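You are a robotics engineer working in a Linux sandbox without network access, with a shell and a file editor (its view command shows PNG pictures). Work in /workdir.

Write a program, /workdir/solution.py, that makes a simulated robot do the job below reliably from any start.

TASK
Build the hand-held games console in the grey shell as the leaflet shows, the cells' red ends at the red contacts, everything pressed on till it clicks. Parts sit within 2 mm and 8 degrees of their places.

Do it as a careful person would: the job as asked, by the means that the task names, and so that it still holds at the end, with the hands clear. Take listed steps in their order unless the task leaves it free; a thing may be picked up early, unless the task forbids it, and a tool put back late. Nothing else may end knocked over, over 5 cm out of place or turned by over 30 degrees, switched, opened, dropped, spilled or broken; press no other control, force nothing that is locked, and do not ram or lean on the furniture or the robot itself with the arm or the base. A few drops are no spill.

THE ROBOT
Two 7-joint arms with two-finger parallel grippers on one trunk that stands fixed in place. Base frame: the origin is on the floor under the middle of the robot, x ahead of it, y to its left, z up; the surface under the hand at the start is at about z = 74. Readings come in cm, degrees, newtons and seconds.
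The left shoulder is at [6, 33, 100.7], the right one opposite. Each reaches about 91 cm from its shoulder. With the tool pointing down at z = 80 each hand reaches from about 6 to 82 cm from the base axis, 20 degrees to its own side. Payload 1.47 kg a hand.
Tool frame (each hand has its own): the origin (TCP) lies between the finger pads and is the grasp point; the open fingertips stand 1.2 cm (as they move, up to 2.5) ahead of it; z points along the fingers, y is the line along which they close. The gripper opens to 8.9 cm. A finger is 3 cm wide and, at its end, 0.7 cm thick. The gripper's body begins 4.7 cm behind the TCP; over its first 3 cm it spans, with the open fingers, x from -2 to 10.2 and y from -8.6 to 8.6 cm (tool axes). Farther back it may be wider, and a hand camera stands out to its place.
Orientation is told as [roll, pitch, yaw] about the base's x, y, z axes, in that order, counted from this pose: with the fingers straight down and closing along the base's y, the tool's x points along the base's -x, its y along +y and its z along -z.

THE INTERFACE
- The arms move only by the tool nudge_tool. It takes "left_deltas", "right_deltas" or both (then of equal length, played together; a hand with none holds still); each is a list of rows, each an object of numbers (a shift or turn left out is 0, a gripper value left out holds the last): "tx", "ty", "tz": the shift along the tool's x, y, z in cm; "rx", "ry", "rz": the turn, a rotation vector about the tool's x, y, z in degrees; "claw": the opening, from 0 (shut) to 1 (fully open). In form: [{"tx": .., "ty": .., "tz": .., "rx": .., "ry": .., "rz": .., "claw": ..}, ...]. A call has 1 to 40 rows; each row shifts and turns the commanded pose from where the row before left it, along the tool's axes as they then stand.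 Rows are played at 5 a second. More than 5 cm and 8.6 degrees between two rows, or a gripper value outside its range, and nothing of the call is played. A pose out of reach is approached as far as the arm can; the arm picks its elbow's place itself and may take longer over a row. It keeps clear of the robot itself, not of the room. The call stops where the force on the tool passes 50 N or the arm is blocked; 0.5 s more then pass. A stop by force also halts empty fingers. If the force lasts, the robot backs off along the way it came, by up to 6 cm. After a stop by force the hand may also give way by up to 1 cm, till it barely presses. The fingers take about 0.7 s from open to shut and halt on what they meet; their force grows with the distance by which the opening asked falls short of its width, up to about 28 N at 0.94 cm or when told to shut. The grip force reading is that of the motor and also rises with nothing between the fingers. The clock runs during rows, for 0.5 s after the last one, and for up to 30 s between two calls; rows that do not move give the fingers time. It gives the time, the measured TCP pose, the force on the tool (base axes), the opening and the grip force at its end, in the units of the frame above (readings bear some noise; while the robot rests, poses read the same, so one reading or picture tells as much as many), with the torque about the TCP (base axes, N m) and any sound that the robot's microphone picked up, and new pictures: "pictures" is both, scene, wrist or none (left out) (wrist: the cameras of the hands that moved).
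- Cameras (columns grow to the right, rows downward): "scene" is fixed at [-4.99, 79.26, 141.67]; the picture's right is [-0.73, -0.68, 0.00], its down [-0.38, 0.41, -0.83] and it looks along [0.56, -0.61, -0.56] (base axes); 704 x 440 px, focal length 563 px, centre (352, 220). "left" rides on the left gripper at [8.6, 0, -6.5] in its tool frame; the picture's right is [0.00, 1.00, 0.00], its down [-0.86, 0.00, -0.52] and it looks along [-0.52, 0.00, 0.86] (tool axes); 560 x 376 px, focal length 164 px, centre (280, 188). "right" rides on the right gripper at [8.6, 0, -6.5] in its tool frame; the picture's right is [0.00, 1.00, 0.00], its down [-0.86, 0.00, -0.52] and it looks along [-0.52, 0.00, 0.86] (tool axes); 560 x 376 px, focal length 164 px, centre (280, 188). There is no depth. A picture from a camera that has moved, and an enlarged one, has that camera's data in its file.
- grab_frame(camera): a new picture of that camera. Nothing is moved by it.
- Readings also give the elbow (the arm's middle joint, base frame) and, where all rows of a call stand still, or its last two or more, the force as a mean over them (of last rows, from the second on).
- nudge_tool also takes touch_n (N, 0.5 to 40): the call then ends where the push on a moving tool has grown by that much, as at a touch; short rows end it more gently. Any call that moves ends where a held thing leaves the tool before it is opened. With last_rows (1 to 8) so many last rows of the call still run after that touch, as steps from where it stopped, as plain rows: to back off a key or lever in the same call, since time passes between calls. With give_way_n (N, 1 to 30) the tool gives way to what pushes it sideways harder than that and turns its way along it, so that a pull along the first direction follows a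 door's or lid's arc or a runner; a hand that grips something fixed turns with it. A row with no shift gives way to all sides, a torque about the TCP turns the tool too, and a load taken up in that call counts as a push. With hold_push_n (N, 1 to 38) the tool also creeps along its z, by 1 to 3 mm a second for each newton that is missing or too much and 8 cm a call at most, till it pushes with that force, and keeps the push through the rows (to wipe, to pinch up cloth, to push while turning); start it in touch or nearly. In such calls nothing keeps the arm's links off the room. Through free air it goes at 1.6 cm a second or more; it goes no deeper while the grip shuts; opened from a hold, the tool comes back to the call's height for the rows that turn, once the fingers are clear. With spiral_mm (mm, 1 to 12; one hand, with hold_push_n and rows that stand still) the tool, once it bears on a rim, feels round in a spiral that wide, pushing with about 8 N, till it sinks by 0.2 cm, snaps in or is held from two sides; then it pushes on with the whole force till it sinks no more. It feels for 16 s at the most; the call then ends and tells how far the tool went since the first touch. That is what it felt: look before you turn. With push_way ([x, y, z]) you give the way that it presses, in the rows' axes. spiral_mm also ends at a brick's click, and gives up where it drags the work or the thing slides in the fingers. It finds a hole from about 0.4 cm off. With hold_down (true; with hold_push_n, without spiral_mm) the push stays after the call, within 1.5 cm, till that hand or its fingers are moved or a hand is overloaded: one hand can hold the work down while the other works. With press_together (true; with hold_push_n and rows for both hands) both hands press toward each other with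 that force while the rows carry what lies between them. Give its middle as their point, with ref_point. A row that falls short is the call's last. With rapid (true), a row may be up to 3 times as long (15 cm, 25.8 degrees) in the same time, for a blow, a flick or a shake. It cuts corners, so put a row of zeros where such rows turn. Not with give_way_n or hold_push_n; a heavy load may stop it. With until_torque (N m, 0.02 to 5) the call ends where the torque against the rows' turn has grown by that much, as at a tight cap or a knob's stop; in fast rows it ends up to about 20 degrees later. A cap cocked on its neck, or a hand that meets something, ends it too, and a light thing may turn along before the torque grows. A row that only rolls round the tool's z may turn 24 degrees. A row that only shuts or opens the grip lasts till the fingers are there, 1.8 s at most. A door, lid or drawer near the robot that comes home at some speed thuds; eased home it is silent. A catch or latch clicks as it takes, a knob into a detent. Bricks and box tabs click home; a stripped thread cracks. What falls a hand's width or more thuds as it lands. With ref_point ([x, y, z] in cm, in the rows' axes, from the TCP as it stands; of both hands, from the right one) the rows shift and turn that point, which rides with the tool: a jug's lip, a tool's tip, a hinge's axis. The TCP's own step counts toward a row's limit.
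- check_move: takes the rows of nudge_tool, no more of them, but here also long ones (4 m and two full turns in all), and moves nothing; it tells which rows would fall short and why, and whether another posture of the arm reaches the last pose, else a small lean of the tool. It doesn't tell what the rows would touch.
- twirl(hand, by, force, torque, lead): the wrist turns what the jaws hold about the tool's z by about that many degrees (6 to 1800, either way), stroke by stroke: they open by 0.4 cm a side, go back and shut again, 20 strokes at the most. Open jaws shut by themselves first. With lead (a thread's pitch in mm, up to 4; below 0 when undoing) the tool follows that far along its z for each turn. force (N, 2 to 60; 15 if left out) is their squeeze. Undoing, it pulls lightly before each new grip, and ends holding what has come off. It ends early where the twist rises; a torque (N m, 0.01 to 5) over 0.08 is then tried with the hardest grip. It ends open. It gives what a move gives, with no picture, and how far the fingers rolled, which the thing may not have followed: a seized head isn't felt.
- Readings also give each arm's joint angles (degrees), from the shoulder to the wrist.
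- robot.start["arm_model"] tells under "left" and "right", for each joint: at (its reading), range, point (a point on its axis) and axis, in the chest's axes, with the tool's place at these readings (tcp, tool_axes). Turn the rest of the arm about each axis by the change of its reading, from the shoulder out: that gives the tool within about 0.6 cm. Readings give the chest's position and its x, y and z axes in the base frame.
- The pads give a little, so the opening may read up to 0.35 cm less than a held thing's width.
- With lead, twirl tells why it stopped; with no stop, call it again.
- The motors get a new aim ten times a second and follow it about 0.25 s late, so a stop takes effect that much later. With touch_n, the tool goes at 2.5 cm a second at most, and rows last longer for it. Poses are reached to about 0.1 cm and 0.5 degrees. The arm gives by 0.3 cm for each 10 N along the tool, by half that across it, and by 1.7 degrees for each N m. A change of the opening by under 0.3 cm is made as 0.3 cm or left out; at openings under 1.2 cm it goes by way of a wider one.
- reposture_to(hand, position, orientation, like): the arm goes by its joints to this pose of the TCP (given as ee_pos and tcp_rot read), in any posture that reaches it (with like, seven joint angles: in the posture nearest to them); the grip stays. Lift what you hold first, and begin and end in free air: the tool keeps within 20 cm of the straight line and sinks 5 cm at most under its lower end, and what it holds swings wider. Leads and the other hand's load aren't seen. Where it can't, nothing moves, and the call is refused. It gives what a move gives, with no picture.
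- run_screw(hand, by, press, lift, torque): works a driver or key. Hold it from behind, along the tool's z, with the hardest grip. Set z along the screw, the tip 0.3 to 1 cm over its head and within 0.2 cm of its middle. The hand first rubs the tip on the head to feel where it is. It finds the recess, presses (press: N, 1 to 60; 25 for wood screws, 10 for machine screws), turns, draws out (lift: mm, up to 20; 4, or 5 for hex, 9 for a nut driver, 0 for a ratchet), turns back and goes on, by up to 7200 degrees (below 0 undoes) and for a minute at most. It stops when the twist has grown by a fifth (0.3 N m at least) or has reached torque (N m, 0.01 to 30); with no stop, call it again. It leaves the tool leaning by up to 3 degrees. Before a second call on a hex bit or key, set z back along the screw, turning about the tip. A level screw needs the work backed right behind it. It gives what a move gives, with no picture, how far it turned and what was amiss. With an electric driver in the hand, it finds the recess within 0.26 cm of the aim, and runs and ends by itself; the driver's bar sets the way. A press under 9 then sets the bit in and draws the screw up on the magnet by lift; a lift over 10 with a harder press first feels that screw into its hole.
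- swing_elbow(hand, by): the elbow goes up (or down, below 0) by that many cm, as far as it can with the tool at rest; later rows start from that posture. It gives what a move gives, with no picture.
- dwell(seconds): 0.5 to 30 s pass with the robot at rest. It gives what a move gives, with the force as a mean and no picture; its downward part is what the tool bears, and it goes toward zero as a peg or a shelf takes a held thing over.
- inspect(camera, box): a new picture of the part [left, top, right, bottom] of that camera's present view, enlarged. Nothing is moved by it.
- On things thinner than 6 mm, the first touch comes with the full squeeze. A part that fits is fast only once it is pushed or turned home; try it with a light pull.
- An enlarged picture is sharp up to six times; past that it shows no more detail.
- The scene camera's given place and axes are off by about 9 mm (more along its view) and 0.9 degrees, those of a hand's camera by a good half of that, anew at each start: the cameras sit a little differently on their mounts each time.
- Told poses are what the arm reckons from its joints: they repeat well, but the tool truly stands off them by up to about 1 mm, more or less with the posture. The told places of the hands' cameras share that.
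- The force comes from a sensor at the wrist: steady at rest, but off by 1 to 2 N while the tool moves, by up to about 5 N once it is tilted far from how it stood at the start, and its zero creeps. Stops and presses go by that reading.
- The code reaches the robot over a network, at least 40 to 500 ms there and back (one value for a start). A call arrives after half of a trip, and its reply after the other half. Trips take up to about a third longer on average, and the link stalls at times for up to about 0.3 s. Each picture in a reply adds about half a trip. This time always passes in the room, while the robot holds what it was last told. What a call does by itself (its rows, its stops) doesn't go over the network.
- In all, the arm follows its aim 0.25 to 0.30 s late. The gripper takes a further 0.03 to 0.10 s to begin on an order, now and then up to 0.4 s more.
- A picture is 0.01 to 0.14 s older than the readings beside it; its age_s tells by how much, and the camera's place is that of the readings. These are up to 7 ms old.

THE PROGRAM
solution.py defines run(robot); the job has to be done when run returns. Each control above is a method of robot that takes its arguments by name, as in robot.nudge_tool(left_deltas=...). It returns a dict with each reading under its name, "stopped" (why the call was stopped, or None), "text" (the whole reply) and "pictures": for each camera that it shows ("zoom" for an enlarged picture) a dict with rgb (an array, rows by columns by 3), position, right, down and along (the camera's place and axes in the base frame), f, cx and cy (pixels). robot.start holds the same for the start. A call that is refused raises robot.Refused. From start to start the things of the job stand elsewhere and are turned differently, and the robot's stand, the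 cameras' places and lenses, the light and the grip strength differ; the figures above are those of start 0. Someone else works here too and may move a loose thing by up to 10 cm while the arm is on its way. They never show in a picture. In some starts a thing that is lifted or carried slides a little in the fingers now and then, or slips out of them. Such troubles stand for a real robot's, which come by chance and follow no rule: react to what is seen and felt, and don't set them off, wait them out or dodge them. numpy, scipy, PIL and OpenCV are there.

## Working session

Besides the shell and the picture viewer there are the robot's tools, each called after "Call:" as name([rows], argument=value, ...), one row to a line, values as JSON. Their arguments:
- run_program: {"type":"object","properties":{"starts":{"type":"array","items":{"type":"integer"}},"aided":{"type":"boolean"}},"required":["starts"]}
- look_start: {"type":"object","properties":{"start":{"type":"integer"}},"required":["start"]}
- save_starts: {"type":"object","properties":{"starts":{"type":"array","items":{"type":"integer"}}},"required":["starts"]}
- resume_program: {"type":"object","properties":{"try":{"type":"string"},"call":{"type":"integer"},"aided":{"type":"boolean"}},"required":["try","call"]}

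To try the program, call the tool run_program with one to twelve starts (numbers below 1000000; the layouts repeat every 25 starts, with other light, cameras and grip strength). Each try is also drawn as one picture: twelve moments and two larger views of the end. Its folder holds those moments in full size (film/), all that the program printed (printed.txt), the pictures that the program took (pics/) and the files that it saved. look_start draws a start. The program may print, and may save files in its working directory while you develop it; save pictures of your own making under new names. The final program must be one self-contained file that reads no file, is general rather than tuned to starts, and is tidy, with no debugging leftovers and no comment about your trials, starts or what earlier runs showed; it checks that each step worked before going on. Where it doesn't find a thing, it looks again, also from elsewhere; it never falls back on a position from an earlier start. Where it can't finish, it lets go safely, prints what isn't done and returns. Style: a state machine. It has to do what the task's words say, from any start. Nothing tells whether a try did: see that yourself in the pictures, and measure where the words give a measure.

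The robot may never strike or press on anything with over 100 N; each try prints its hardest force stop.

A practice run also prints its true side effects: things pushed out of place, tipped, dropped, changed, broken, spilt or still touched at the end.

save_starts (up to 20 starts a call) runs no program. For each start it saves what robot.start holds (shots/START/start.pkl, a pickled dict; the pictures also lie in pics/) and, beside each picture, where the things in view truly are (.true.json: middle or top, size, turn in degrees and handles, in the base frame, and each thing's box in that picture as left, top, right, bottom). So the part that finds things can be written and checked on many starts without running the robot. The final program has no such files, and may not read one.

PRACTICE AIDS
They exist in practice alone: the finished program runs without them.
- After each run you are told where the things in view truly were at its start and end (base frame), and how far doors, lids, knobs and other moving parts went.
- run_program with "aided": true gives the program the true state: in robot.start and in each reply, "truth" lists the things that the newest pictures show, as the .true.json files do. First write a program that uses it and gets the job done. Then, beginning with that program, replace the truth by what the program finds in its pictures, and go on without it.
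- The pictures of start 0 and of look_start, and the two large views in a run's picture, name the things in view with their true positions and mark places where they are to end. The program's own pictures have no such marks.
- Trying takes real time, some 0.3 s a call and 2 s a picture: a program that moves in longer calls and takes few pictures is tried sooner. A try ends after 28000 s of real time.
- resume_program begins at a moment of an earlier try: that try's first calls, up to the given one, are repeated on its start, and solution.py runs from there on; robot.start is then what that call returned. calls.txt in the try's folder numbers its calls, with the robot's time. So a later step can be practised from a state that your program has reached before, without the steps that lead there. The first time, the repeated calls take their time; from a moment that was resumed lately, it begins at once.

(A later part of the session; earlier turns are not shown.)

```bash
cd /workdir && cat src/00_head.py src/10_geom.py src/20_body.py src/30_parts.py src/40_fit.py
```

```text
"""Builds the hand-held games console in its grey shell, in the leaflet's order."""
import itertools
import math
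from collections import namedtuple

import cv2
import numpy as np
from numpy.linalg import inv, norm
from scipy import ndimage
from scipy.spatial.transform import Rotation as Rot


# ---------------------------------------------------------------- geometry

def frame(at=(0, 0, 0), turn=None):
    T = np.eye(4)
    T[:3, 3] = at
    if turn is not None:
        T[:3, :3] = turn
    return T


def spin(axis, degrees):
    return frame(turn=Rot.from_euler(axis, degrees, degrees=True).as_matrix())


def shift(x=0.0, y=0.0, z=0.0):
    return frame((x, y, z))


def raised(pose, height):
    return shift(z=height) @ pose


def twist(d):
    return frame(d[:3], Rot.from_rotvec(d[3:]).as_matrix())


def carry(T, points):
    return np.asarray(points, float) @ T[:3, :3].T + T[:3, 3]


def heading(v):
    return math.degrees(math.atan2(v[1], v[0]))


def angle_between(A, B):
    return math.degrees(Rot.from_matrix(A[:3, :3].T @ B[:3, :3]).magnitude())


def wrap(degrees):
    return (degrees + 180) % 360 - 180


# ---------------------------------------------------------------- solid models

# An upright prism with rounded corners. wall > 0 makes it hollow. Letters in edges name the
# lines that show: t(op rim), b(ottom rim), s(ides), i(nner top rim).
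Prism = namedtuple("Prism", "x y hx hy r z0 z1 edges wall", defaults=("ts", 0.0))
FACETS = np.array([(math.cos(a), math.sin(a)) for a in np.arange(8) * math.pi / 8])
CORNERS = np.array([(1, 1), (-1, 1), (-1, -1), (1, -1)])


def rod(x, y, r, z0, z1, edges="ts"):
    return Prism(x, y, r, r, r, z0, z1, edges)


def outline(hx, hy, r, step):
    """Points round a rounded rectangle, and the outward normals there."""
    points, normals = [], []
    centres = CORNERS * (hx - r, hy - r)
    for k in range(4):
        n = int(max(r * math.pi / 2 / step, 4)) if r > 0.14 else 0
        for a in (k + (np.arange(n) + 0.5) / max(n, 1)) * math.pi / 2:
            normals.append((math.cos(a), math.sin(a)))
            points.append(centres[k] + r * np.array(normals[-1]))
        side = np.round((-math.sin(k * math.pi / 2), math.cos(k * math.pi / 2)))
        run = centres[(k + 1) % 4] - centres[k]
        n = math.ceil(norm(run) / step - 0.01)
        for t in (np.arange(n) + 0.5) / max(n, 1):
            normals.append(side)
            points.append(centres[k] + r * side + t * run)
    return np.array(points), np.array(normals)


def corners(p):
    """Points that span a prism."""
    a = np.radians([0, 30, 60, 90])
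    arc = np.c_[np.cos(a), np.sin(a)] * p.r + (p.hx - p.r, p.hy - p.r)
    plan = np.unique(np.vstack([arc * c for c in CORNERS]).round(3), axis=0) + (p.x, p.y)
    return np.vstack([np.c_[plan, np.full(len(plan), z)] for z in {p.z0, p.z1}])


class Body:
    """Prisms that give edge points for fitting and that hide what lies behind them."""

    def __init__(self, prisms, step=0.3, keep=None):
        self.prisms, self.step, self.keep = prisms, step, keep
        rims = []
        for k, p in enumerate(prisms):
            for letter, z, inset in (("t", p.z1, 0), ("b", p.z0, 0), ("i", p.z1, p.wall)):
                if letter in p.edges:
                    xy, n = outline(p.hx - inset, p.hy - inset, max(p.r - inset, 0), step)
                    one = np.ones(len(xy))
                    rims.append(np.c_[xy + (p.x, p.y), z * one, -n[:, 1], n[:, 0], 0 * one, k * one, ord(letter) * one])
        self.rims = np.vstack(rims) if rims else np.zeros((0, 8))
        s = np.array([p[:7] + (p.wall,) for p in prisms if p.z1 - p.z0 > 0.03])
        mid = np.c_[s[:, :2] @ FACETS.T, (s[:, 5] + s[:, 6]) / 2]
        core = (s[:, 2:4] - s[:, 4:5]) @ np.abs(FACETS.T)
        self.hollow = s[:, 7] > 0
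        self.outer = mid, np.c_[core + 0.97 * s[:, 4:5] - 0.015, (s[:, 6] - s[:, 5]) / 2 - 0.01]
        cavity = np.c_[core + s[:, 4:5] - s[:, 7:8] + 0.015, np.full(len(s), 99.0)]
        self.inner = mid[self.hollow], cavity[self.hollow]

    def edges(self, eye):
        """Edge points and their tangents, with the sides as they stand out for this eye."""
        rows = [self.rims]
        for k, p in enumerate(self.prisms):
            if "s" not in p.edges:
                continue
            n = max(2, int((p.z1 - p.z0) / self.step * (2 if p.r == p.hx else 1)))
            z = p.z0 + (np.arange(n) + 0.5) / n * (p.z1 - p.z0)
            for corner, side in itertools.product(CORNERS, (1, -1)):
                centre = corner * (p.hx - p.r, p.hy - p.r) + (p.x, p.y)
                v = eye[:2] - centre
                if norm(v) > p.r + 0.3:
                    a = math.atan2(v[1], v[0]) + side * math.acos(p.r / norm(v))
                    c, s = math.cos(a), math.sin(a)
                    if c * corner[0] > 0 and s * corner[1] > 0:
                        rows.append([(centre[0] + p.r * c, centre[1] + p.r * s, h, 0, 0, 1, k, 0) for h in z])
        rows = np.vstack(rows)
        return rows[self.keep(rows)] if self.keep else rows

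    def hides(self, points, eye):
        start = np.c_[points[:, :2] @ FACETS.T, points[:, 2]].astype("f")
        ray = np.r_[FACETS @ eye[:2], eye[2]].astype("f") - start
        rate = 1 / np.where(np.abs(ray) < 1e-6, 1e-6, ray)[:, None]

        def span(mid, half):
            t, w = (mid.astype("f") - start[:, None]) * rate, half.astype("f") * np.abs(rate)
            return (t - w).max(2).clip(0, None), (t + w).min(2).clip(None, 1)

        enter, leave = span(*self.outer)
        hit = enter < leave
        if self.hollow.any():
            a, b = span(*self.inner)
            hit[:, self.hollow] &= (enter[:, self.hollow] < a) | (leave[:, self.hollow] > b)
        return hit.any(1)


# ---------------------------------------------------------------- the kit

def ring(x, y, r, z):
    return rod(x, y, r, z, z, "t")


class Kind:
    """A sort of part: its shape, its colours (main colour first), the turn after which it looks the same (0: round),
    and the stances, besides upright, in which it can rest on a table, with their tilts."""

    def __init__(self, prisms, paint, turn=360, step=0.2, **tilts):
        self.body, self.turn = Body(prisms, step), turn
        self.paint = [(colours.split(), [corners(p) for p in patches]) for colours, patches in paint.items()]
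        self.hull = np.vstack([corners(p) for p in prisms])
        self.height, self.radius = self.hull[:, 2].max(), norm(self.hull[:, :2], axis=1).max()
        self.stances = dict(upright=np.eye(4), **{stance: self.resting(spin("y", tilt)) for stance, tilt in tilts.items()})

    def resting(self, turn):
        points = carry(turn, self.hull)
        return frame(-np.r_[(points.min(0) + points.max(0))[:2] / 2, points[:, 2].min()]) @ turn

    def standing(self, pose):
        """The stance nearest to this pose, and the base on which the part then stands."""
        stance = min(self.stances, key=lambda name: abs(math.acos(self.stances[name][2, 2]) - math.acos(np.clip(pose[2, 2], -1, 1))))
        rolls = range(0, 360, 2) if stance == "lying" else [0]
        return stance, max((pose @ spin("z", roll) @ inv(self.stances[stance]) for roll in rolls), key=lambda base: base[2, 2])

    def period(self, stance):
        return 360 if stance == "lying" else self.turn


def shell_kind():
    prisms, posts = [], [(4.2, 3.4), (-4.2, 3.4), (3.9, 0), (-3.9, 0)]
    prisms += [Prism(0, 1.7, 5.5, 2.9, 0.5, 0, 2.3, "tb", 0.4), Prism(0, 1.7, 5.26, 2.66, 0.26, 2.3, 2.6, "ti", 0.16)]
    for x in (-8.5, 8.5):
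        prisms += [Prism(x, 0, 2.8, 4.6, 1, 0, 2.3, "tbs", 0.4), Prism(x, 0, 2.56, 4.36, 0.76, 2.3, 2.6, "ti", 0.16)]
        posts += [(x + 1.6, 3.3), (x - 1.6, 3.3), (x + 1.3, -3.3), (x - 1.3, -3.3)]
    floor = [Prism(x, 0, 0.4, 2.81, 0, 0.22, 0.22, "t") for x in (-8.5, 8.5)]
    return Kind(prisms + floor + [rod(x, y, 0.35, 0.3, 2.3, "t") for x, y in posts], {"dark": prisms}, step=0.3)


def key_board_kind(colour, side, switches):
    board, stick = Prism(0, 0, 2.2, 3.9, 0.4, 0, 0.15, "tb"), rod(0, 2.2, 0.24, 1.5, 2.55, "s")
    headers = [Prism(x, 1.4, 0.13, 1.09, 0, 0.15, 1) for x in (-2.01, 2.01)]
    box, ball = Prism(0, 2.2, 0.8, 0.8, 0, 0.15, 1.16, "tbs"), ring(0, 2.2, 0.58, 1.2)
    keys = [Prism(x, y, 0.57, 0.57, 0, 0.15, 0.45, "tb") for x, y in switches]
    stems = [rod(x, y, 0.235, 0.5, 1, "s") for x, y in switches]
    holes = [ring(1.6 * side, 3.3, 0.19, 0.15), ring(-1.3 * side, -3.3, 0.19, 0.15)]
    return Kind([board, box, ball, stick, *headers, *keys, *stems, *holes],
                {colour: [board], "light dark cream orange red": [box, *keys], "dark cream yellow": [*headers, ball, stick]})


def main_board_kind():
    board, ports = Prism(0, 0, 4.8, 2.3, 0.4, 0, 0.15, "tb"), [Prism(3.1, y, 0.72, 0.66, 0, 0.15, 0.82, "tb") for y in (0.8, -0.8)]
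    sockets = [Prism(0, 1.3, 1.81, 0.42, 0, 0.15, 0.74, "tbs"), Prism(-0.4, -1.3, 1.41, 0.42, 0, 0.15, 0.74, "tbs")]
    return Kind([board, *ports, *sockets, ring(-4.2, 1.7, 0.19, 0.15), ring(3.9, -1.7, 0.19, 0.15)],
                {"green": [board], "dark green cream yellow": sockets, "light dark": ports})


def module_kind():
    board, sink = Prism(0, 0, 2, 1.8, 0.2, 0.55, 0.68, "tb"), Prism(0.4, 0, 1.1, 1.1, 0, 0.68, 1.35)
    chip, fins = Prism(-1.39, 0, 0.4, 0.65, 0, 0.68, 0.78, "t"), sink._replace(z0=sink.z1)
    return Kind([board, sink, chip], {"blue": [board], "dark light": [chip], "light dark blue": [sink], "light dark": [fins]}, step=0.12)


def cover_kind(colour, *holes):
    lid, holes = Prism(0, 0, 2.8, 4.6, 1, 0, 1.85, "tbs"), [ring(x, y, r, 1.85) for x, y, r in holes]
    return Kind([lid, *holes], {colour: [lid], "table dark green": holes})


def plain_kind(colour, prisms, **options):
    return Kind(prisms, {colour: prisms}, **options)


def button_kind(colour):
    prisms = [rod(0, 0, 0.775, 0, 0.635, "tbs"), rod(0, 0, 0.64, 0.635, 1.69), rod(0, 0, 0.5, 1.69, 1.88, "t"), ring(0, 0, 0.33, 0)]
    return plain_kind(colour, prisms, turn=0, step=0.1, lying=97, inverted=180)


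def cell_kind():
    can, tip = rod(0, 0, 0.9, -3.23, 2.2, "tbs"), rod(0, 0, 0.91, 2.2, 3.18)
    kind = Kind([can, tip, ring(0, 0, 0.46, 3.26)], {"teal": [can], "red": [tip]}, turn=0, step=0.15, lying=90)
    del kind.stances["upright"]
    return kind


KINDS = dict(
    shell=shell_kind(), cell=cell_kind(), main=main_board_kind(), module=module_kind(),
    white=key_board_kind("light", -1, [(0, -1.6)]), purple=key_board_kind("purple", 1, [(0.9, -0.7), (-0.9, -2.1)]),
    yellow=button_kind("yellow"), red=button_kind("red"),
    pad=plain_kind("dark", [rod(0, 0, 1.59, 0, 0.63, "tbs"), rod(0, 0, 1.35, 0.63, 1.54), Prism(0, 0, 1.15, 0.385, 0, 1.55, 1.9, "t"),
                            Prism(0, 0, 0.385, 1.15, 0, 1.55, 1.9, "t")], turn=90, step=0.12, lying=104, inverted=180),
    orange=cover_kind("orange", (0, 2.2, 0.725), (0, -1.6, 1.43)),
    cream=cover_kind("cream light", (0, 2.2, 0.725), (0.9, -0.7, 0.725), (-0.9, -2.1, 0.725)),
    screen=plain_kind("dark", [Prism(0, 0, 5.5, 2.9, 0.5, 0, 1.86, "tbs"), Prism(0, 0, 4.65, 2.42, 0, 1.88, 1.88, "t"),
                               Prism(0, 0, 4.48, 2.26, 0, 1.88, 1.88, "t")], turn=180),
    cap=plain_kind("dark", [rod(0, 0, 0.98, 0, 0.1, "b"), rod(0, 0, 0.95, 0.92, 1.52, "tbs"), rod(0, 0, 0.83, 1.52, 1.64, "t")],
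                   turn=0, step=0.1, lying=90, inverted=180),
    rest=plain_kind("light teal red", [Prism(0, 0, 4.2, 2.8, 0, 0, 0.4, "tb")], turn=180))

# How a part is taken: turns of the hand (0 closes along y), middle and width of the grip, height of the fingertips,
# their least height when the hand leans, how far the grip may then be shifted along the part, and how far it may lean sideways.
Grip = namedtuple("Grip", "turns x y width tip floor slide roll", defaults=(0.0, 0))
ALONG_Y, ALONG_X, ANY_WAY = (0, 180), (90, 270), tuple(range(0, 360, 15))
GRIPS = dict(
    shell=Grip(ALONG_Y, 0, 1.7, 5.8, 0.8, 0.3, 2.0, 6), cell=Grip(ALONG_Y, 0, 0, 1.82, 0.52, 0.15, 1.0, 6),
    main=Grip(ALONG_Y, -0.2, 0, 3.44, 0.3, 0.22, 0.4), module=Grip(ALONG_Y, 0.2, 0, 2.2, 0.8, 0.74),
    white=Grip(ALONG_X, 0, 1.2, 4.28, 0.42, 0.22), purple=Grip(ALONG_X, 0, 1.2, 4.28, 0.42, 0.22),
    yellow=Grip(ANY_WAY, 0, 0, 1.3, 0.8, 0.3), red=Grip(ANY_WAY, 0, 0, 1.3, 0.8, 0.3), pad=Grip(ANY_WAY, 0, 0, 2.7, 0.78, 0.3),
    orange=Grip(ALONG_X, 0, 0, 5.6, 0.6, 0.15, 2.0, 6), cream=Grip(ALONG_X, 0, 0, 5.6, 0.6, 0.15, 2.0, 6),
    screen=Grip(ALONG_Y, 0, 0, 5.8, 0.6, 0.15, 2.5, 6), cap=Grip(ANY_WAY, 0, 0, 1.9, 0.55, 0.2))

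# Grips for a part that is only moved or tipped over, where there are others than the grip that seats it.
LYING_BUTTON = [Grip(ALONG_Y, -0.45, 0, 1.55, 0.2, 0.12), Grip(ALONG_X, 0, 0, 1.95, 0.2, 0.12)]
INVERTED_BUTTON = [Grip(ANY_WAY, 0, 0, 1.55, 0.8, 0.7)]
KEY_BOARD = [GRIPS["white"], Grip(ALONG_Y, 0, 2.2, 1.6, 0.42, 0.25)]
SHIFTING_GRIPS = {
    ("yellow", "lying"): LYING_BUTTON, ("yellow", "inverted"): INVERTED_BUTTON,
    ("red", "lying"): LYING_BUTTON, ("red", "inverted"): INVERTED_BUTTON,
    ("cap", "lying"): [Grip(ALONG_Y, -0.1, 0, 1.95, 0.2, 0.12), Grip(ALONG_X, 0, 0, 1.64, 0.2, 0.12)],
    ("cap", "inverted"): [Grip(ANY_WAY, 0, 0, 1.95, 0.2, 0.15)],
    ("pad", "lying"): [Grip(ALONG_Y, -0.3, 0, 3.18, 0.6, 0.3)], ("pad", "inverted"): [Grip(ANY_WAY, 0, 0, 3.18, 0.8, 0.7)],
    ("cell", "lying"): [GRIPS["cell"], Grip(ALONG_X, 0, 0, 6.49, 0.3, 0.15)],
    ("main", "upright"): [GRIPS["main"], *(Grip(ALONG_X, 1.0, y, 5.63, 0.3, 0.22) for y in (1.15, -1.15))],
    ("white", "upright"): KEY_BOARD, ("purple", "upright"): KEY_BOARD,
    ("module", "upright"): [Grip(ALONG_Y, 0, 0, 3.6, 0.15, 0.1), Grip(ALONG_X, 0, 0, 4.0, 0.15, 0.1), GRIPS["module"]]}

# The leaflet's steps: what goes in, on which part, where on that part, how far above its seat it first meets something,
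# and whether it clicks home (the boards only rest on their pins).
Step = namedtuple("Step", "title kind parent seat entry clicks")
STEPS = [
    Step("left cell", "cell", "shell", shift(-8.5, 0, 0.28) @ spin("z", 90), 2.4, True),
    Step("right cell", "cell", "shell", shift(8.5, 0, 0.28) @ spin("z", 90), 2.4, True),
    Step("main board", "main", "shell", shift(0, 1.7, 2.3), 0.5, False),
    Step("computer module", "module", "main", shift(0, 0, 0.25), 0.5, True),
    Step("white key board", "white", "shell", shift(-8.5, 0, 2.3), 0.5, False),
    Step("purple key board", "purple", "shell", shift(8.5, 0, 2.3), 0.5, False),
    Step("yellow button", "yellow", "purple", shift(-0.9, -2.1, 0.45), 0.6, True),
    Step("red button", "red", "purple", shift(0.9, -0.7, 0.45), 0.6, True),
    Step("direction pad", "pad", "white", shift(0, -1.6, 0.45), 0.6, True),
    Step("orange grip cover", "orange", "shell", shift(-8.5, 0, 2.3), 2.7, True),
    Step("cream grip cover", "cream", "shell", shift(8.5, 0, 2.3), 2.7, True),
    Step("screen cover", "screen", "shell", shift(0, 1.7, 2.3), 1.9, True),
    Step("left thumb cap", "cap", "white", shift(0, 2.2, 1.95), 0.7, True),
    Step("right thumb cap", "cap", "purple", shift(0, 2.2, 1.95), 0.7, True)]


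# ---------------------------------------------------------------- pictures and edge fitting

class View:
    """A picture with its camera pose (axes: right, down, along)."""

    def __init__(self, picture, correction=np.eye(4)):
        axes = np.array([picture["right"], picture["down"], picture["along"]]).T
        self.told = frame(picture["position"], Rot.from_matrix(axes).as_matrix())
        self.pose = self.told @ correction
        self.f, self.centre = picture["f"], np.array([picture["cx"], picture["cy"]]) - 0.5
        self.rgb = picture["rgb"]
        self.size = np.array(self.rgb.shape[1::-1])
        r, g, b = np.log(cv2.GaussianBlur(self.rgb.astype("f"), (0, 0), 0.8) + 12).transpose(2, 0, 1)
        self.tones = np.dstack([(r + g + b) / 3, 2.5 * (g - r), 2.5 * (g - b)])
        self.grain = max(float(np.median(norm(self.tones[2::3, 2::3] - self.tones[2::3, :-2:3], axis=2))) / 2, 0.004)
        self.blinds, self.table, self.labels = [], None, None

    def project(self, points):
        v = (points - self.pose[:3, 3]) @ self.pose[:3, :3]
        return v[..., :2] / np.maximum(v[..., 2:], 0.1) * self.f + self.centre, v[..., 2]

    def shows(self, points, blinds=(), margin=3):
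        uv, depth = self.project(points)
        ok = (depth > 1) & (uv > margin).all(1) & (uv < self.size - 1 - margin).all(1)
        for body, pose in [*self.blinds, *blinds]:
            if ok.any():
                back = inv(pose)
                ok[ok] = ~body.hides(carry(back, points[ok]), carry(back, self.pose[:3, 3]))
        return ok


class Edges:
    """How strong an edge the picture has across each visible edge point of a body."""

    def __init__(self, view, body, pose, reach, blinds=()):
        rows = body.edges(carry(inv(pose), view.pose[:3, 3]))
        points = carry(pose, rows[:, :3])
        ok = view.shows(points, [(body, pose), *blinds])
        self.rows, self.points = rows[ok], points[ok]
        self.count = len(self.points)
        if not self.count:
            return
        self.uv, depth = view.project(self.points)
        along = view.project(self.points + 0.01 * self.rows[:, 3:6] @ pose[:3, :3].T)[0] - self.uv
        along /= norm(along, axis=1)[:, None] + 1e-9
        self.normal = along[:, ::-1] * (1, -1)
        slope = np.c_[self.normal * view.f, -(self.normal * (self.uv - view.centre)).sum(1)] / depth[:, None]
        self.slope = slope @ view.pose[:3, :3].T
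        self.scale = float(np.median(norm(self.slope, axis=1)))
        self.half = int(np.clip(reach * self.scale, 5, 120))
        line = self.uv[:, None] + np.arange(-self.half - 2, self.half + 3)[:, None] * self.normal[:, None]
        profile = 0
        for side in (-3, -1.5, 0, 1.5, 3):
            at = (line + side * min(1, self.scale / 25) * along[:, None]).astype("f")
            profile = profile + cv2.remap(view.tones, at, None, cv2.INTER_LINEAR, borderMode=cv2.BORDER_REPLICATE) / 5
        rise = norm(profile[:, 2:] - profile[:, :-2], axis=2) / 2
        a, b, c = rise[:, :-2], rise[:, 1:-1], rise[:, 2:]
        self.strength = (b >= a) * (b > c) * b ** 2 / (b ** 2 + (2.5 * view.grain) ** 2)
        self.strength *= np.sqrt(b / (ndimage.maximum_filter1d(b, 9, axis=1) + 1e-9))
        self.strength[b < 1.3 * view.grain] = 0
        self.offset = np.arange(-self.half, self.half + 1) + (a - c) / np.minimum(2 * (a - 2 * b + c), -1e-9)

    def jacobian(self, pivot):
        """Pixels that each point moves across its edge for a small twist in the pivot's axes."""
        axes = pivot[:3, :3]
        return np.c_[self.slope @ axes, np.cross(self.points - pivot[:3, 3], self.slope) @ axes]

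    def match(self, moved, width):
        """Offset and weight of the likeliest edge for each point, once it has moved so far."""
        weight = self.strength * np.exp(-0.5 * ((self.offset - moved[:, None]) / width) ** 2)
        pick = np.arange(self.count), weight.argmax(1)
        return self.offset[pick], weight[pick]


def scan(terms, spans):
    """The twist on a grid within the spans that brings most points of the (edges, jacobian) terms onto edges."""
    travel = spans * np.sqrt((np.vstack([jacobian for _, jacobian in terms]) ** 2).mean(0))
    pitch = 2.0
    while np.prod(2 * np.round(travel / pitch) + 1) > 16000:
        pitch *= 1.15
    grid = np.array(list(itertools.product(*[np.arange(-n, n + 1) * s / max(n, 1)
                                             for s, n in zip(spans, np.round(travel / pitch))])), "f")
    k, score = np.arange(-int(2 * pitch), int(2 * pitch) + 1), 0
    for edges, jacobian in terms:
        every = max(1, edges.count * len(terms) // 260)
        near = ndimage.grey_dilation(edges.strength[::every], structure=-0.5 * (k[None] / pitch) ** 2, mode="constant")
        near = np.pad(near - 0.7 * near.mean(1, keepdims=True), ((0, 0), (1, 1))).astype("f")
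        index = (grid @ jacobian[::every].T.astype("f") + edges.half + 1.5).astype(np.int32).clip(0, near.shape[1] - 1)
        score = score + near.ravel()[index + np.arange(len(near), dtype=np.int32) * near.shape[1]].mean(1)
    return grid[score.argmax()].astype(float), pitch


def settle(terms, stiffness, bias, widths):
    """Robust least squares over (edges, jacobian) terms, held toward bias by the stiffness."""
    step = np.zeros(len(stiffness))
    for width in widths:
        A, b = np.diag(stiffness), stiffness * bias
        for edges, jacobian in terms:
            offset, weight = edges.match(jacobian @ step, width)
            A, b = A + (jacobian.T * weight) @ jacobian, b + jacobian.T @ (weight * offset)
        step = np.linalg.solve(A, b)
    return step


Fit = namedtuple("Fit", "pose score count")


def fit(views, body, pose, pivot, spans, slack, blinds=()):
    """Moves the body onto the pictures' edges, in the pivot's axes (cm and degrees).

    It is searched for within the spans; slack tells how far each way of moving is plausible.
    """
    def terms_at(place, axes, reach):
        found = [Edges(view, body, place, reach, blinds) for view in views]
        return [(edges, edges.jacobian(axes)) for edges in found if edges.count >= 10]

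    units = np.array([1, 1, 1, *[math.pi / 180] * 3])
    spans, stiffness = np.array(spans) * units, 4 / (np.array(slack) * units + 1e-6) ** 2
    terms = terms_at(pose, pivot, 1.3 * norm(spans[:3]) + 4 * norm(spans[3:]))
    if not terms:
        return Fit(pose, 0.0, 0)
    total, pitch = scan(terms, spans)
    for widths in ((pitch, pitch, 2.0, 1.5), (1.5, 1.2, 1.0, 1.0), ()):
        here = pivot @ twist(total)
        moved = here @ inv(pivot) @ pose
        terms = terms_at(moved, frame(here[:3, 3], pivot[:3, :3]), 3 * pitch / terms[0][0].scale)
        if not terms:
            return Fit(pose, 0.0, 0)
        total = total + settle(terms, stiffness, -total, widths)
    weights = np.concatenate([edges.match(np.zeros(edges.count), 1.2)[1] for edges, _ in terms])
    return Fit(moved, float(weights.mean()), len(weights))
```

```bash
cd /workdir && cat src/45_find.py src/50_arm.py
```

```text
# ---------------------------------------------------------------- finding parts by colour

# name, log(red / green), log(blue / green), log brightness (all against the table), spread of hue and of brightness
SWATCHES = [("table", 0, 0, -0.1, 0.04, 0.7), ("table", 0.015, 0.015, -0.75, 0.04, 0.35),
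            ("dark", 0.1, 0.125, -0.6, 0.045, 0.6), ("dark", 0.07, 0.08, -1.7, 0.08, 0.35), ("dark", 0.02, 0.26, -1.4, 0.07, 0.4),
            ("light", 0.135, 0.04, 0.2, 0.04, 0.45), ("light", 0.11, 0.08, 0.7, 0.04, 0.3), ("cream", 0.17, -0.06, 0.2, 0.04, 0.7),
            ("green", -0.2, -0.24, -0.7, 0.11, 0.7), ("green", -0.65, -0.45, -1, 0.18, 0.7),
            ("teal", -0.7, -0.02, -0.3, 0.17, 1), ("teal", -0.3, 0, -0.3, 0.08, 1),
            ("blue", -0.15, 0.65, -0.6, 0.2, 0.7), ("blue", 0, 0.38, -0.3, 0.1, 0.5),
            ("purple", 0.65, 0.95, -0.6, 0.22, 1), ("purple", 0.38, 0.5, -0.4, 0.12, 1),
            ("red", 1.15, 0.02, -0.5, 0.22, 1), ("red", 0.58, 0.05, -0.5, 0.12, 1),
            ("yellow", 0.31, -1.15, -0.2, 0.2, 1), ("yellow", 0.26, -0.55, -0.1, 0.11, 1),
            ("orange", 0.8, -1.05, -0.5, 0.2, 1), ("orange", 0.6, -0.5, -0.4, 0.13, 1)]
COLOURS = sorted({swatch[0] for swatch in SWATCHES}) + ["unseen"]
TABLE, UNSEEN = COLOURS.index("table"), COLOURS.index("unseen")


def hues(view):
    r, g, b = np.log(cv2.GaussianBlur(view.rgb.astype("f"), (0, 0), 1.0) + 6).transpose(2, 0, 1)
    return np.dstack([r - g, b - g, (r + g + b) / 3])


def table_hue(view):
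    """The commonest colour of a picture that shows mostly table."""
    pixels = hues(view)[::3, ::3].reshape(-1, 3)
    for width in (0.1, 0.04):
        pixels = pixels[norm(pixels[:, :2] - np.median(pixels[:, :2], 0), axis=1) < width]
    return np.median(pixels, 0)


def colour_labels(view):
    h = hues(view) - view.table.astype("f")
    plain = h[..., 2][norm(h[..., :2], axis=2) < 0.04]
    if plain.size > 5000:
        h[..., 2] -= np.median(plain)
    cost = [((h[..., 0] - u) ** 2 + (h[..., 1] - v) ** 2) / spread ** 2 + ((h[..., 2] - light) / span) ** 2 + 1.5 * math.log(spread)
            for _, u, v, light, spread, span in SWATCHES]
    return np.array([COLOURS.index(swatch[0]) for swatch in SWATCHES], "u1")[np.argmin(cost, 0)]


class Grid:
    """Square cells on a level plane; arrays over it are indexed by y, then x."""

    def __init__(self, low, high, pitch, z):
        self.low, self.pitch, self.z = np.array(low, float), pitch, z
        self.shape = tuple(np.ceil((np.array(high) - low) / pitch).astype(int)[::-1] + 1)

    def place(self, iy, ix):
        return np.stack([self.low[0] + self.pitch * ix, self.low[1] + self.pitch * iy, self.z + 0.0 * ix], -1)

    def cell(self, points):
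        index = np.round((points[..., :2] - self.low) / self.pitch).astype(int)
        return index[..., 1].clip(0, self.shape[0] - 1), index[..., 0].clip(0, self.shape[1] - 1)

    def colours(self, view):
        if view.labels is None:
            view.labels = colour_labels(view)
        points = self.place(*np.indices(self.shape)).reshape(-1, 3)
        ok = view.shows(points, margin=0)
        u, v = view.project(points[ok])[0].round().astype(int).T
        labels = np.full(len(points), UNSEEN, "u1")
        labels[ok] = view.labels[v, u]
        return labels.reshape(self.shape)

    def draw(self, kind, pose, eye):
        """The part's patches of paint, numbered from 1, as this eye sees them against the plane."""
        canvas = np.zeros(self.shape, "u1")
        for k, (_, patches) in enumerate(kind.paint, 1):
            for patch in patches:
                p = carry(pose, patch) - eye
                flat = eye[:2] + p[:, :2] * (self.z - eye[2]) / p[:, 2:]
                cv2.fillConvexPoly(canvas, cv2.convexHull(((flat - self.low) / self.pitch * 16).astype(np.int32)), k, shift=4)
        return canvas


def among(labels, colours):
    return np.isin(labels, [COLOURS.index(c) for c in colours]).astype("f")


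def grown(mask, cells):
    return cv2.dilate(mask.astype("u1"), cv2.getStructuringElement(cv2.MORPH_ELLIPSE, (2 * cells + 1,) * 2)) > 0


def blobs(view, grid, labels, kind, stance):
    """Places that hold about as much of the part's main colour as the part would."""
    reach = norm(carry(kind.stances[stance], kind.hull)[:, :2], axis=1).max()
    sigma = 0.6 * reach / grid.pitch
    probe = Grid((-3 * reach,) * 2, (3 * reach,) * 2, grid.pitch, 0)
    expected = cv2.GaussianBlur((probe.draw(kind, kind.stances[stance], np.array([0, 0, 25.0])) == 1).astype("f"), (0, 0), sigma).max()
    share = cv2.GaussianBlur(among(labels, kind.paint[0][0]), (0, 0), sigma, borderType=cv2.BORDER_CONSTANT) / expected
    peaks = (share == ndimage.maximum_filter(share, int(2 * sigma) + 1)) & (share > 0.3) & (share < min(2, 0.97 / expected))
    return [grid.place(*at) for at in np.argwhere(peaks)]


def match(view, kind, poses, window):
    """For each of these poses of the part, how well its colours can fit within the window, and the shift that it takes."""
    eye, hull = view.pose[:3, 3], np.array([carry(pose, kind.hull) for pose in poses]).reshape(-1, 3)
    level = (hull[:, 2].min() + hull[:, 2].max()) / 2
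    flat = eye[:2] + (hull[:, :2] - eye[:2]) * (level - eye[2]) / (hull[:, 2:] - eye[2])
    pitch = max(0.07, kind.radius / 36)
    low, high, n = flat.min(0) - 6 * pitch, flat.max(0) + 6 * pitch, int(window / pitch)
    stamp = Grid(low, high, pitch, level)
    labels = Grid(low - n * pitch, high + (n + 1e-6) * pitch, pitch, level).colours(view)
    masks = [among(labels, colours) + np.float32(0.55) * (labels == UNSEEN) for colours, _ in kind.paint]
    masks.insert(0, (1 + among(labels, ["table"]) - among(labels, kind.paint[0][0][:1])) / 2)
    found = []
    for pose in poses:
        canvas = stamp.draw(kind, pose, eye)
        regions = [grown(canvas, 5) & ~grown(canvas, 1)] + [canvas == k for k in range(1, len(masks))]
        weights = np.sqrt([region.sum() for region in regions])
        score = sum(w * np.log(cv2.matchTemplate(mask, region.astype("f"), cv2.TM_CCORR).clip(0, None) / w ** 2 + 0.03)
                    for mask, region, w in zip(masks, regions, weights) if w) / weights.sum()
        iy, ix = np.unravel_index(score.argmax(), score.shape)
        found.append((math.exp(score.max()), shift((ix - n) * pitch, (iy - n) * pitch)))
    return found


def placings(view, kind, stance, spot, window, least=0.55):
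    """The one or two places and turns near the spot at which the part's colours fit best."""
    turns = np.arange(0, kind.period(stance) or 1, 6 if kind.radius > 8 else 10)
    bases = [frame(spot) @ spin("z", turn) for turn in turns]
    scores, moves = zip(*match(view, kind, [base @ kind.stances[stance] for base in bases], window))
    order = np.argsort(scores)[::-1]
    rivals = [k for k in order if abs(wrap(turns[k] - turns[order[0]])) > 60 and scores[k] > 0.93 * scores[order[0]]]
    return [moves[k] @ bases[k] for k in [order[0]] + rivals[:1] if scores[k] > least]


Sighting = namedtuple("Sighting", "score kind stance base edge")


def trace(view, kind, stance, base):
    """Fits the part's edges as it rests about on this base, and rates the outcome by edges and colours."""
    rest, turn = kind.stances[stance], 6 if kind.period(stance) else 0
    span = 0.9 if kind is KINDS["cell"] else 0.3
    found = fit([view], kind.body, base @ rest, base, (span, 0.3, 0, 0, 0, turn), (1, 1, 0, 0, 0, 2 * turn))
    score = match(view, kind, [found.pose], 0.15)[0][0] * found.score ** 0.25
    return Sighting(score, kind, stance, found.pose @ inv(rest), found.score)


def sightings(view, looks, table, low=(15, -60), high=(105, 66)):
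    """Everything in the picture that looks like one of these (kind, stance) pairs on the table."""
    grid = Grid(low, high, 0.25, table + 1)
    labels = grid.colours(view)
    rows, columns = np.nonzero(labels != UNSEEN)
    if not len(rows):
        return []
    grid = Grid(grid.place(rows.min(), columns.min())[:2], high, grid.pitch, grid.z)
    labels, seen = labels[rows.min():rows.max() + 1, columns.min():columns.max() + 1], []
    eye = view.pose[:3, 3]
    for kind, stance in looks:
        middle = table + carry(kind.stances[stance], kind.hull)[:, 2].max() / 2
        for seed in blobs(view, grid, labels, kind, stance):
            spot = np.r_[eye[:2] + (seed[:2] - eye[:2]) * (middle - eye[2]) / (seed[2] - eye[2]), table]
            seen += [trace(view, kind, stance, base) for base in placings(view, kind, stance, spot, 0.7 + 0.35 * kind.radius)]
    return seen


SLANTS = [np.eye(4)] + [spin("z", way) @ spin("y", slant) @ spin("z", -way) for slant in (14, 29, 46) for way in range(0, 360, 45)]


def crossing(eyes, points):
    """The point nearest to the rays from the eyes through the points, and how far it misses them."""
    rays = (points - eyes) / norm(points - eyes, axis=1)[:, None]
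    across = np.eye(3) - rays[:, :, None] * rays[:, None]
    point = np.linalg.solve(across.sum(0), np.einsum("kij,kj->i", across, eyes))
    return point, norm(np.einsum("kij,kj->ki", across, point - eyes), axis=1).max()


def middles(views, kind, stance, spot):
    """Places round the spot, on the table or up to a few cm above it, at which two pictures show the part's main colour."""
    grid = Grid(spot[:2] - 14, spot[:2] + 14, 0.25, spot[2] + 3)
    eyes = np.array([view.pose[:3, 3] for view in views])
    seeds = [blobs(view, grid, grid.colours(view), kind, stance) for view in views]
    crossings = [crossing(eyes, np.array(pair)) for pair in itertools.product(*seeds)]
    return [point for point, miss in crossings if miss < 0.4 + 0.2 * kind.radius and -3 < point[2] - spot[2] < 9]


def perchings(views, kind, stance, middle):
    """The likeliest bases, at any slant, for the part with its middle about here, from its colours in two pictures."""
    rest, eyes = kind.stances[stance], np.array([view.pose[:3, 3] for view in views])
    below = shift(z=-carry(rest, kind.hull)[:, 2].max() / 2)
    turns = [slant @ spin("z", turn) @ below for slant in SLANTS for turn in range(0, kind.period(stance) or 1, 15)]
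    matches = zip(*[match(view, kind, [frame(middle) @ turn @ rest for turn in turns], 0.7 + 0.35 * kind.radius) for view in views])
    guesses = []
    for turn, found in zip(turns, matches):
        point, miss = crossing(eyes, np.array([middle + move[:3, 3] for _, move in found]))
        guesses.append((np.mean([score for score, _ in found]) - miss / 10, frame(point) @ turn))
    bases = [base for _, base in sorted(guesses, key=lambda guess: -guess[0])]
    return bases[:10] + [base for base in bases[10:] if base[2, 2] > 0.99][:2]


def trace_aloft(views, kind, pose):
    """Fits the part's edges in two pictures, free in all ways, and rates the outcome by edges and colours."""
    for spans in ((0.4, 0.4, 0.5, 8, 8, 8), (0.15, 0.15, 0.2, 3, 3, 3)):
        found = fit(views, kind.body, pose, frame(carry(pose, kind.hull).mean(0)), spans, (1, 1, 1, 15, 15, 15))
        pose = found.pose
    score = np.mean([match(view, kind, [pose], 0.15)[0][0] for view in views]) * found.score
    return Sighting(score, kind, *kind.standing(pose), found.score)


# ---------------------------------------------------------------- arms

DOWN = spin("y", 180)
MOUNT = frame((8.6, 0, -6.5), Rot.from_matrix([[0, -0.856, -0.517], [1, 0, 0], [0, -0.517, 0.856]]).as_matrix())
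SIDEWAYS = spin("x", 90)
FULL_GAP, WRIST = 8.89, 26.9


def tip_reach(gap):
    """How far the fingertips stand ahead of the TCP at this opening."""
    return math.sqrt(5.5 ** 2 - (gap / 2 - 0.9) ** 2) - 3.05


def finger_pair(gap, layers, **options):
    """Both fingers in SIDEWAYS axes, from layers of (half width, set-back, length, corner, inner, outer, edges)."""
    prisms = []
    for half, back, length, corner, inner, outer, edges in layers:
        plan = 0, tip_reach(gap) - back - length / 2, half, length / 2, corner
        prisms += [Prism(*plan, gap / 2 + inner, gap / 2 + outer, edges),
                   Prism(*plan, -gap / 2 - outer, -gap / 2 - inner, edges.translate(str.maketrans("tb", "bt")))]
    return Body(prisms, **options)


def finger_outline(gap):
    return finger_pair(gap, [(1.465, 0.11, 6, 0.35, 0.01, 0.21, "bs"), (1.594, 0, 6, 0.4, 0.21, 0.704, "tbs"),
                             (0.807, 0.78, 6, 0.65, 0.704, 1.393, "ts")],
                       step=0.15, keep=lambda rows: rows[:, 1] > tip_reach(gap) - 3.6)


def gripper_blind(gap):
    return finger_pair(gap, [(1.7, 0, 6, 0.4, -0.06, 0.85, ""), (1, 0.7, 6, 0.5, 0, 1.55, ""), (2, 4.1, 6, 0, -0.3, 2.8, ""),
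                             (2, 5.2, 6, 0, -2.5, 4.8, ""), (2.5, tip_reach(gap) + 4.2, 9, 0, -gap / 2, 9, "")])


class Chain:
    """Kinematics of one arm, kept with its elbow up and its third joint at the given swivel."""

    def __init__(self, model, chest, swivel):
        self.swivel = swivel
        self.zero = np.radians(model["at"])
        self.points = np.array(model["point"]) + chest
        self.axes = np.array(model["axis"]) / norm(model["axis"], axis=1)[:, None]
        self.cross = [np.cross(np.eye(3), a) for a in self.axes]
        self.home = frame(np.array(model["tcp"]) + chest, Rot.from_matrix(np.array(model["tool_axes"]).T).as_matrix())
        self.shoulder, self.sense = self.points[0], np.sign(self.axes[0, 2])

    def forward(self, joints):
        R, t, points, axes = np.eye(3), np.zeros(3), [], []
        for p, a, K, d in zip(self.points, self.axes, self.cross, np.radians(joints) - self.zero):
            points.append(R @ p + t)
            axes.append(R @ a)
            S = np.eye(3) + math.sin(d) * K + (1 - math.cos(d)) * K @ K
            R, t = R @ S, t + R @ (p - S @ p)
        return frame(t, R) @ self.home, np.array(points), np.array(axes)

    def bearing(self, point):
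        return heading(point - self.shoulder)

    def split(self, pose):
        """A tool's lean (rotation vector) and its roll, 0 to 360 degrees from the camera facing the shoulder."""
        z = pose[:3, 2]
        axis = np.array([z[1], -z[0], 0])
        lean = axis / (norm(axis) + 1e-9) * math.acos(np.clip(-z[2], -1, 1))
        x = Rot.from_rotvec(-lean).apply(pose[:3, 0])
        return lean, (heading(-x) - self.bearing(pose[:3, 3])) % 360

    def join(self, point, lean, roll):
        return frame(point, Rot.from_rotvec(lean).as_matrix()) @ spin("z", roll + self.bearing(point)) @ DOWN

    def within_reach(self, pose):
        """The pose, drawn toward the shoulder as far as the arm's length asks."""
        out = pose[:3, 3] - WRIST * pose[:3, 2] - self.shoulder
        excess = norm(out[:2]) - math.sqrt(71.5 ** 2 - out[2] ** 2)
        return shift(*-max(excess, 0) * out[:2] / norm(out[:2])) @ pose

    def solve(self, pose):
        roll = self.split(pose)[1]
        joints = np.array([self.sense * self.bearing(pose[:3, 3]), 25, self.swivel, 100, 0, 55, self.sense * (180 - roll)])
        free = [0, 1, 3, 4, 5, 6]
        for _ in range(20):
            T, points, axes = self.forward(joints)
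            error = np.r_[pose[:3, 3] - T[:3, 3], 20 * Rot.from_matrix(pose[:3, :3] @ T[:3, :3].T).as_rotvec()]
            if np.abs(error).max() < 0.05:
                return joints
            J = np.c_[np.cross(axes, T[:3, 3] - points), 20 * axes].T[:, free]
            step = np.degrees(np.linalg.solve(J.T @ J + 0.5 * np.eye(6), J.T @ error))
            joints[free] += step * min(1, 25 / np.abs(step).max())
        return None


class Mishap(Exception):
    """A move didn't end as it should."""


class Dropped(Mishap):
    """The held part has left the fingers."""


# What a hand holds: the part, its base in the tool's axes, and the opening of the fingers on it.
Load = namedtuple("Load", "thing base width")


class Hand:
    """One arm with its gripper and camera."""

    def __init__(self, robot, side):
        self.robot, self.side = robot, side
        self.chain = Chain(robot.start["arm_model"][side], np.array(robot.start["chest position"]), -12 if side == "right" else 0)
        self.read(robot.start)
        self.told_offset = robot.start["pictures"][side]["position"] - (self.pose @ MOUNT)[:3, 3]
        self.correction, self.calibrated, self.table = np.eye(4), False, None
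        self.load, self.clicked = None, False

    def read(self, reply):
        turn = Rot.from_euler("xyz", reply[self.side + "_tcp_rot"], degrees=True).as_matrix()
        self.pose = frame(reply[self.side + "_ee_pos"], turn) @ DOWN
        self.gap, self.joints = reply[self.side + "_finger_gap"], np.array(reply[self.side + "_joint angles"])
        self.force = np.array(reply[self.side + "_wrist_force"])

    def take(self, reply, feeling):
        """Reads the reply to a move; tells whether a touch, or a pressed part coming free of the fingertips, cut it short."""
        self.read(reply)
        stopped = reply["stopped"] or ""
        self.clicked |= any(sound in reply.get("heard", "") for sound in ("snap", "click"))
        if self.load and ("left the tool" in stopped or self.gap < self.load.width - 0.6):
            raise Dropped(self.load.thing.name)
        if stopped and not feeling and "left the tool" not in stopped:
            raise Mishap(stopped)
        return bool(stopped)

    def play(self, rows, **feel):
        try:
            return any(self.take(self.robot.nudge_tool(**{self.side + "_deltas": rows[k:k + 40]}, **feel), bool(feel))
                       for k in range(0, len(rows), 40))
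        except self.robot.Refused as refusal:
            raise Mishap(str(refusal)) from refusal

    def line(self, start, goal, stride, turn=7.0):
        """Poses along a straight way, rolling the way round that the wrist allows."""
        (lean0, roll0), (lean1, roll1) = self.chain.split(start), self.chain.split(goal)
        if angle_between(start, goal) < 12:
            roll1 = roll0 + wrap(roll1 - roll0)
        p0, p1 = start[:3, 3], goal[:3, 3]
        swing = abs(roll1 - roll0 + self.chain.bearing(p1) - self.chain.bearing(p0))
        least = math.ceil(max(norm(p1 - p0) / stride, (swing + math.degrees(norm(lean1 - lean0))) / turn, 0.01))
        for n in (least, 2 * least, 4 * least):
            poses = [self.chain.join(p0 + t * (p1 - p0), lean0 + t * (lean1 - lean0), roll0 + t * (roll1 - roll0))
                     for t in np.arange(1, n + 1) / n]
            if max(map(angle_between, [start, *poses], poses)) < 1.2 * turn:
                break
        return poses

    def move(self, goal, stride=1.5, gap=None, **feel):
        """Goes straight to the pose; tells whether a touch ended the move."""
        poses, rows = [self.pose, *self.line(self.pose, goal, stride)], []
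        for before, after in zip(poses, poses[1:]):
            step = inv(before) @ after
            values = np.r_[step[:3, 3], Rot.from_matrix(step[:3, :3]).as_rotvec(degrees=True)]
            rows.append(dict(zip(("tx", "ty", "tz", "rx", "ry", "rz"), map(float, values))))
        if gap is not None:
            rows[0]["claw"] = min(1.0, gap / FULL_GAP)
        stopped = self.play(rows, **feel)
        return self.move(goal, stride, gap) if stopped and not feel else stopped

    def swing(self, goal, clear, splits=3):
        """Goes to the pose by the joints, which keeps the elbow up, in as many legs as it takes to stay clear."""
        joints = self.chain.solve(goal)
        if joints is None:
            return self.move(goal, 3.0)
        way = (self.chain.forward(self.joints + t * (joints - self.joints))[0] for t in np.linspace(0, 1, 18)[1:-1])
        if splits and not all(map(clear, way)):
            line = self.line(self.pose, goal, 0.5)
            self.swing(line[len(line) // 2], clear, splits - 1)
            return self.swing(goal, clear, splits - 1)
        turn = Rot.from_matrix((goal @ DOWN)[:3, :3]).as_euler("xyz", degrees=True)
        try:
            reply = self.robot.reposture_to(hand=self.side, position=goal[:3, 3].tolist(), orientation=turn.tolist(), like=joints.tolist())
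        except self.robot.Refused:
            return self.move(goal, 3.0)
        return self.take(reply, False)

    def near(self, pose, distance, angle):
        return norm(pose[:3, 3] - self.pose[:3, 3]) < distance and angle_between(pose, self.pose) < angle

    def grip(self, gap):
        self.play([{"claw": min(1.0, gap / FULL_GAP)}])

    def push(self, force, **feel):
        self.play([{}] * 5, hold_push_n=force, **feel)

    def carried(self):
        """Where the held part is."""
        return self.pose @ self.load.base @ self.load.thing.rest

    def snap(self, box):
        picture = self.robot.inspect(camera=self.side, box=[float(v) for v in box])["pictures"]["zoom"]
        view = View(dict(picture, position=picture["position"] - self.told_offset), self.correction)
        self.pose = view.told @ inv(MOUNT)
        view.blinds, view.table = [(gripper_blind(self.gap), self.pose @ SIDEWAYS)], self.table
        self.robot.log.append(("view", self.side, (view.pose, self.pose, self.gap, self.table)))  # DEV
        return view

    def look(self, points, margin=0.0):
        """A picture enlarged to hold these points."""
        v = carry(inv(self.pose @ MOUNT @ self.correction), points)
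        depth = np.maximum(v[:, 2:], 1)
        uv, pad = 164 * v[:, :2] / depth + (280, 188), 164 * margin / depth
        low, high = (uv - pad).min(0).clip(0, (560, 376)), (uv + pad).max(0).clip(0, (560, 376))
        half = np.array([280, 188]) * max(((high - low) / (560, 376)).max(), 1 / 6)
        middle = ((low + high) / 2).clip(half, (560, 376) - half)
        return self.snap([*middle - half, *middle + half])

    def calibrate(self, views):
        """Finds how the camera sits on its mount from pictures of the open fingers against several backgrounds."""
        for view in views:
            view.blinds, view.pose = [], MOUNT
        body, slack = finger_outline(self.gap), np.array([2, 2, 2, 0.35, 0.35, 0.35]) / len(views) ** 0.5
        found = max((fit(views, body, shift(*MOUNT[:3, :3] @ (0, down, along)) @ SIDEWAYS, MOUNT, (1.4, 0.6, 0.8, 0, 0, 0), slack)
                     for down in (-0.9, 0, 0.9) for along in (-1.2, 0, 1.2)), key=lambda f: f.score)
        self.correction, self.calibrated = inv(MOUNT) @ SIDEWAYS @ inv(found.pose) @ MOUNT, found.score > 0.56
        self.robot.note("calibrated", self.side, round(found.score, 2), show(self.correction))  # DEV
```

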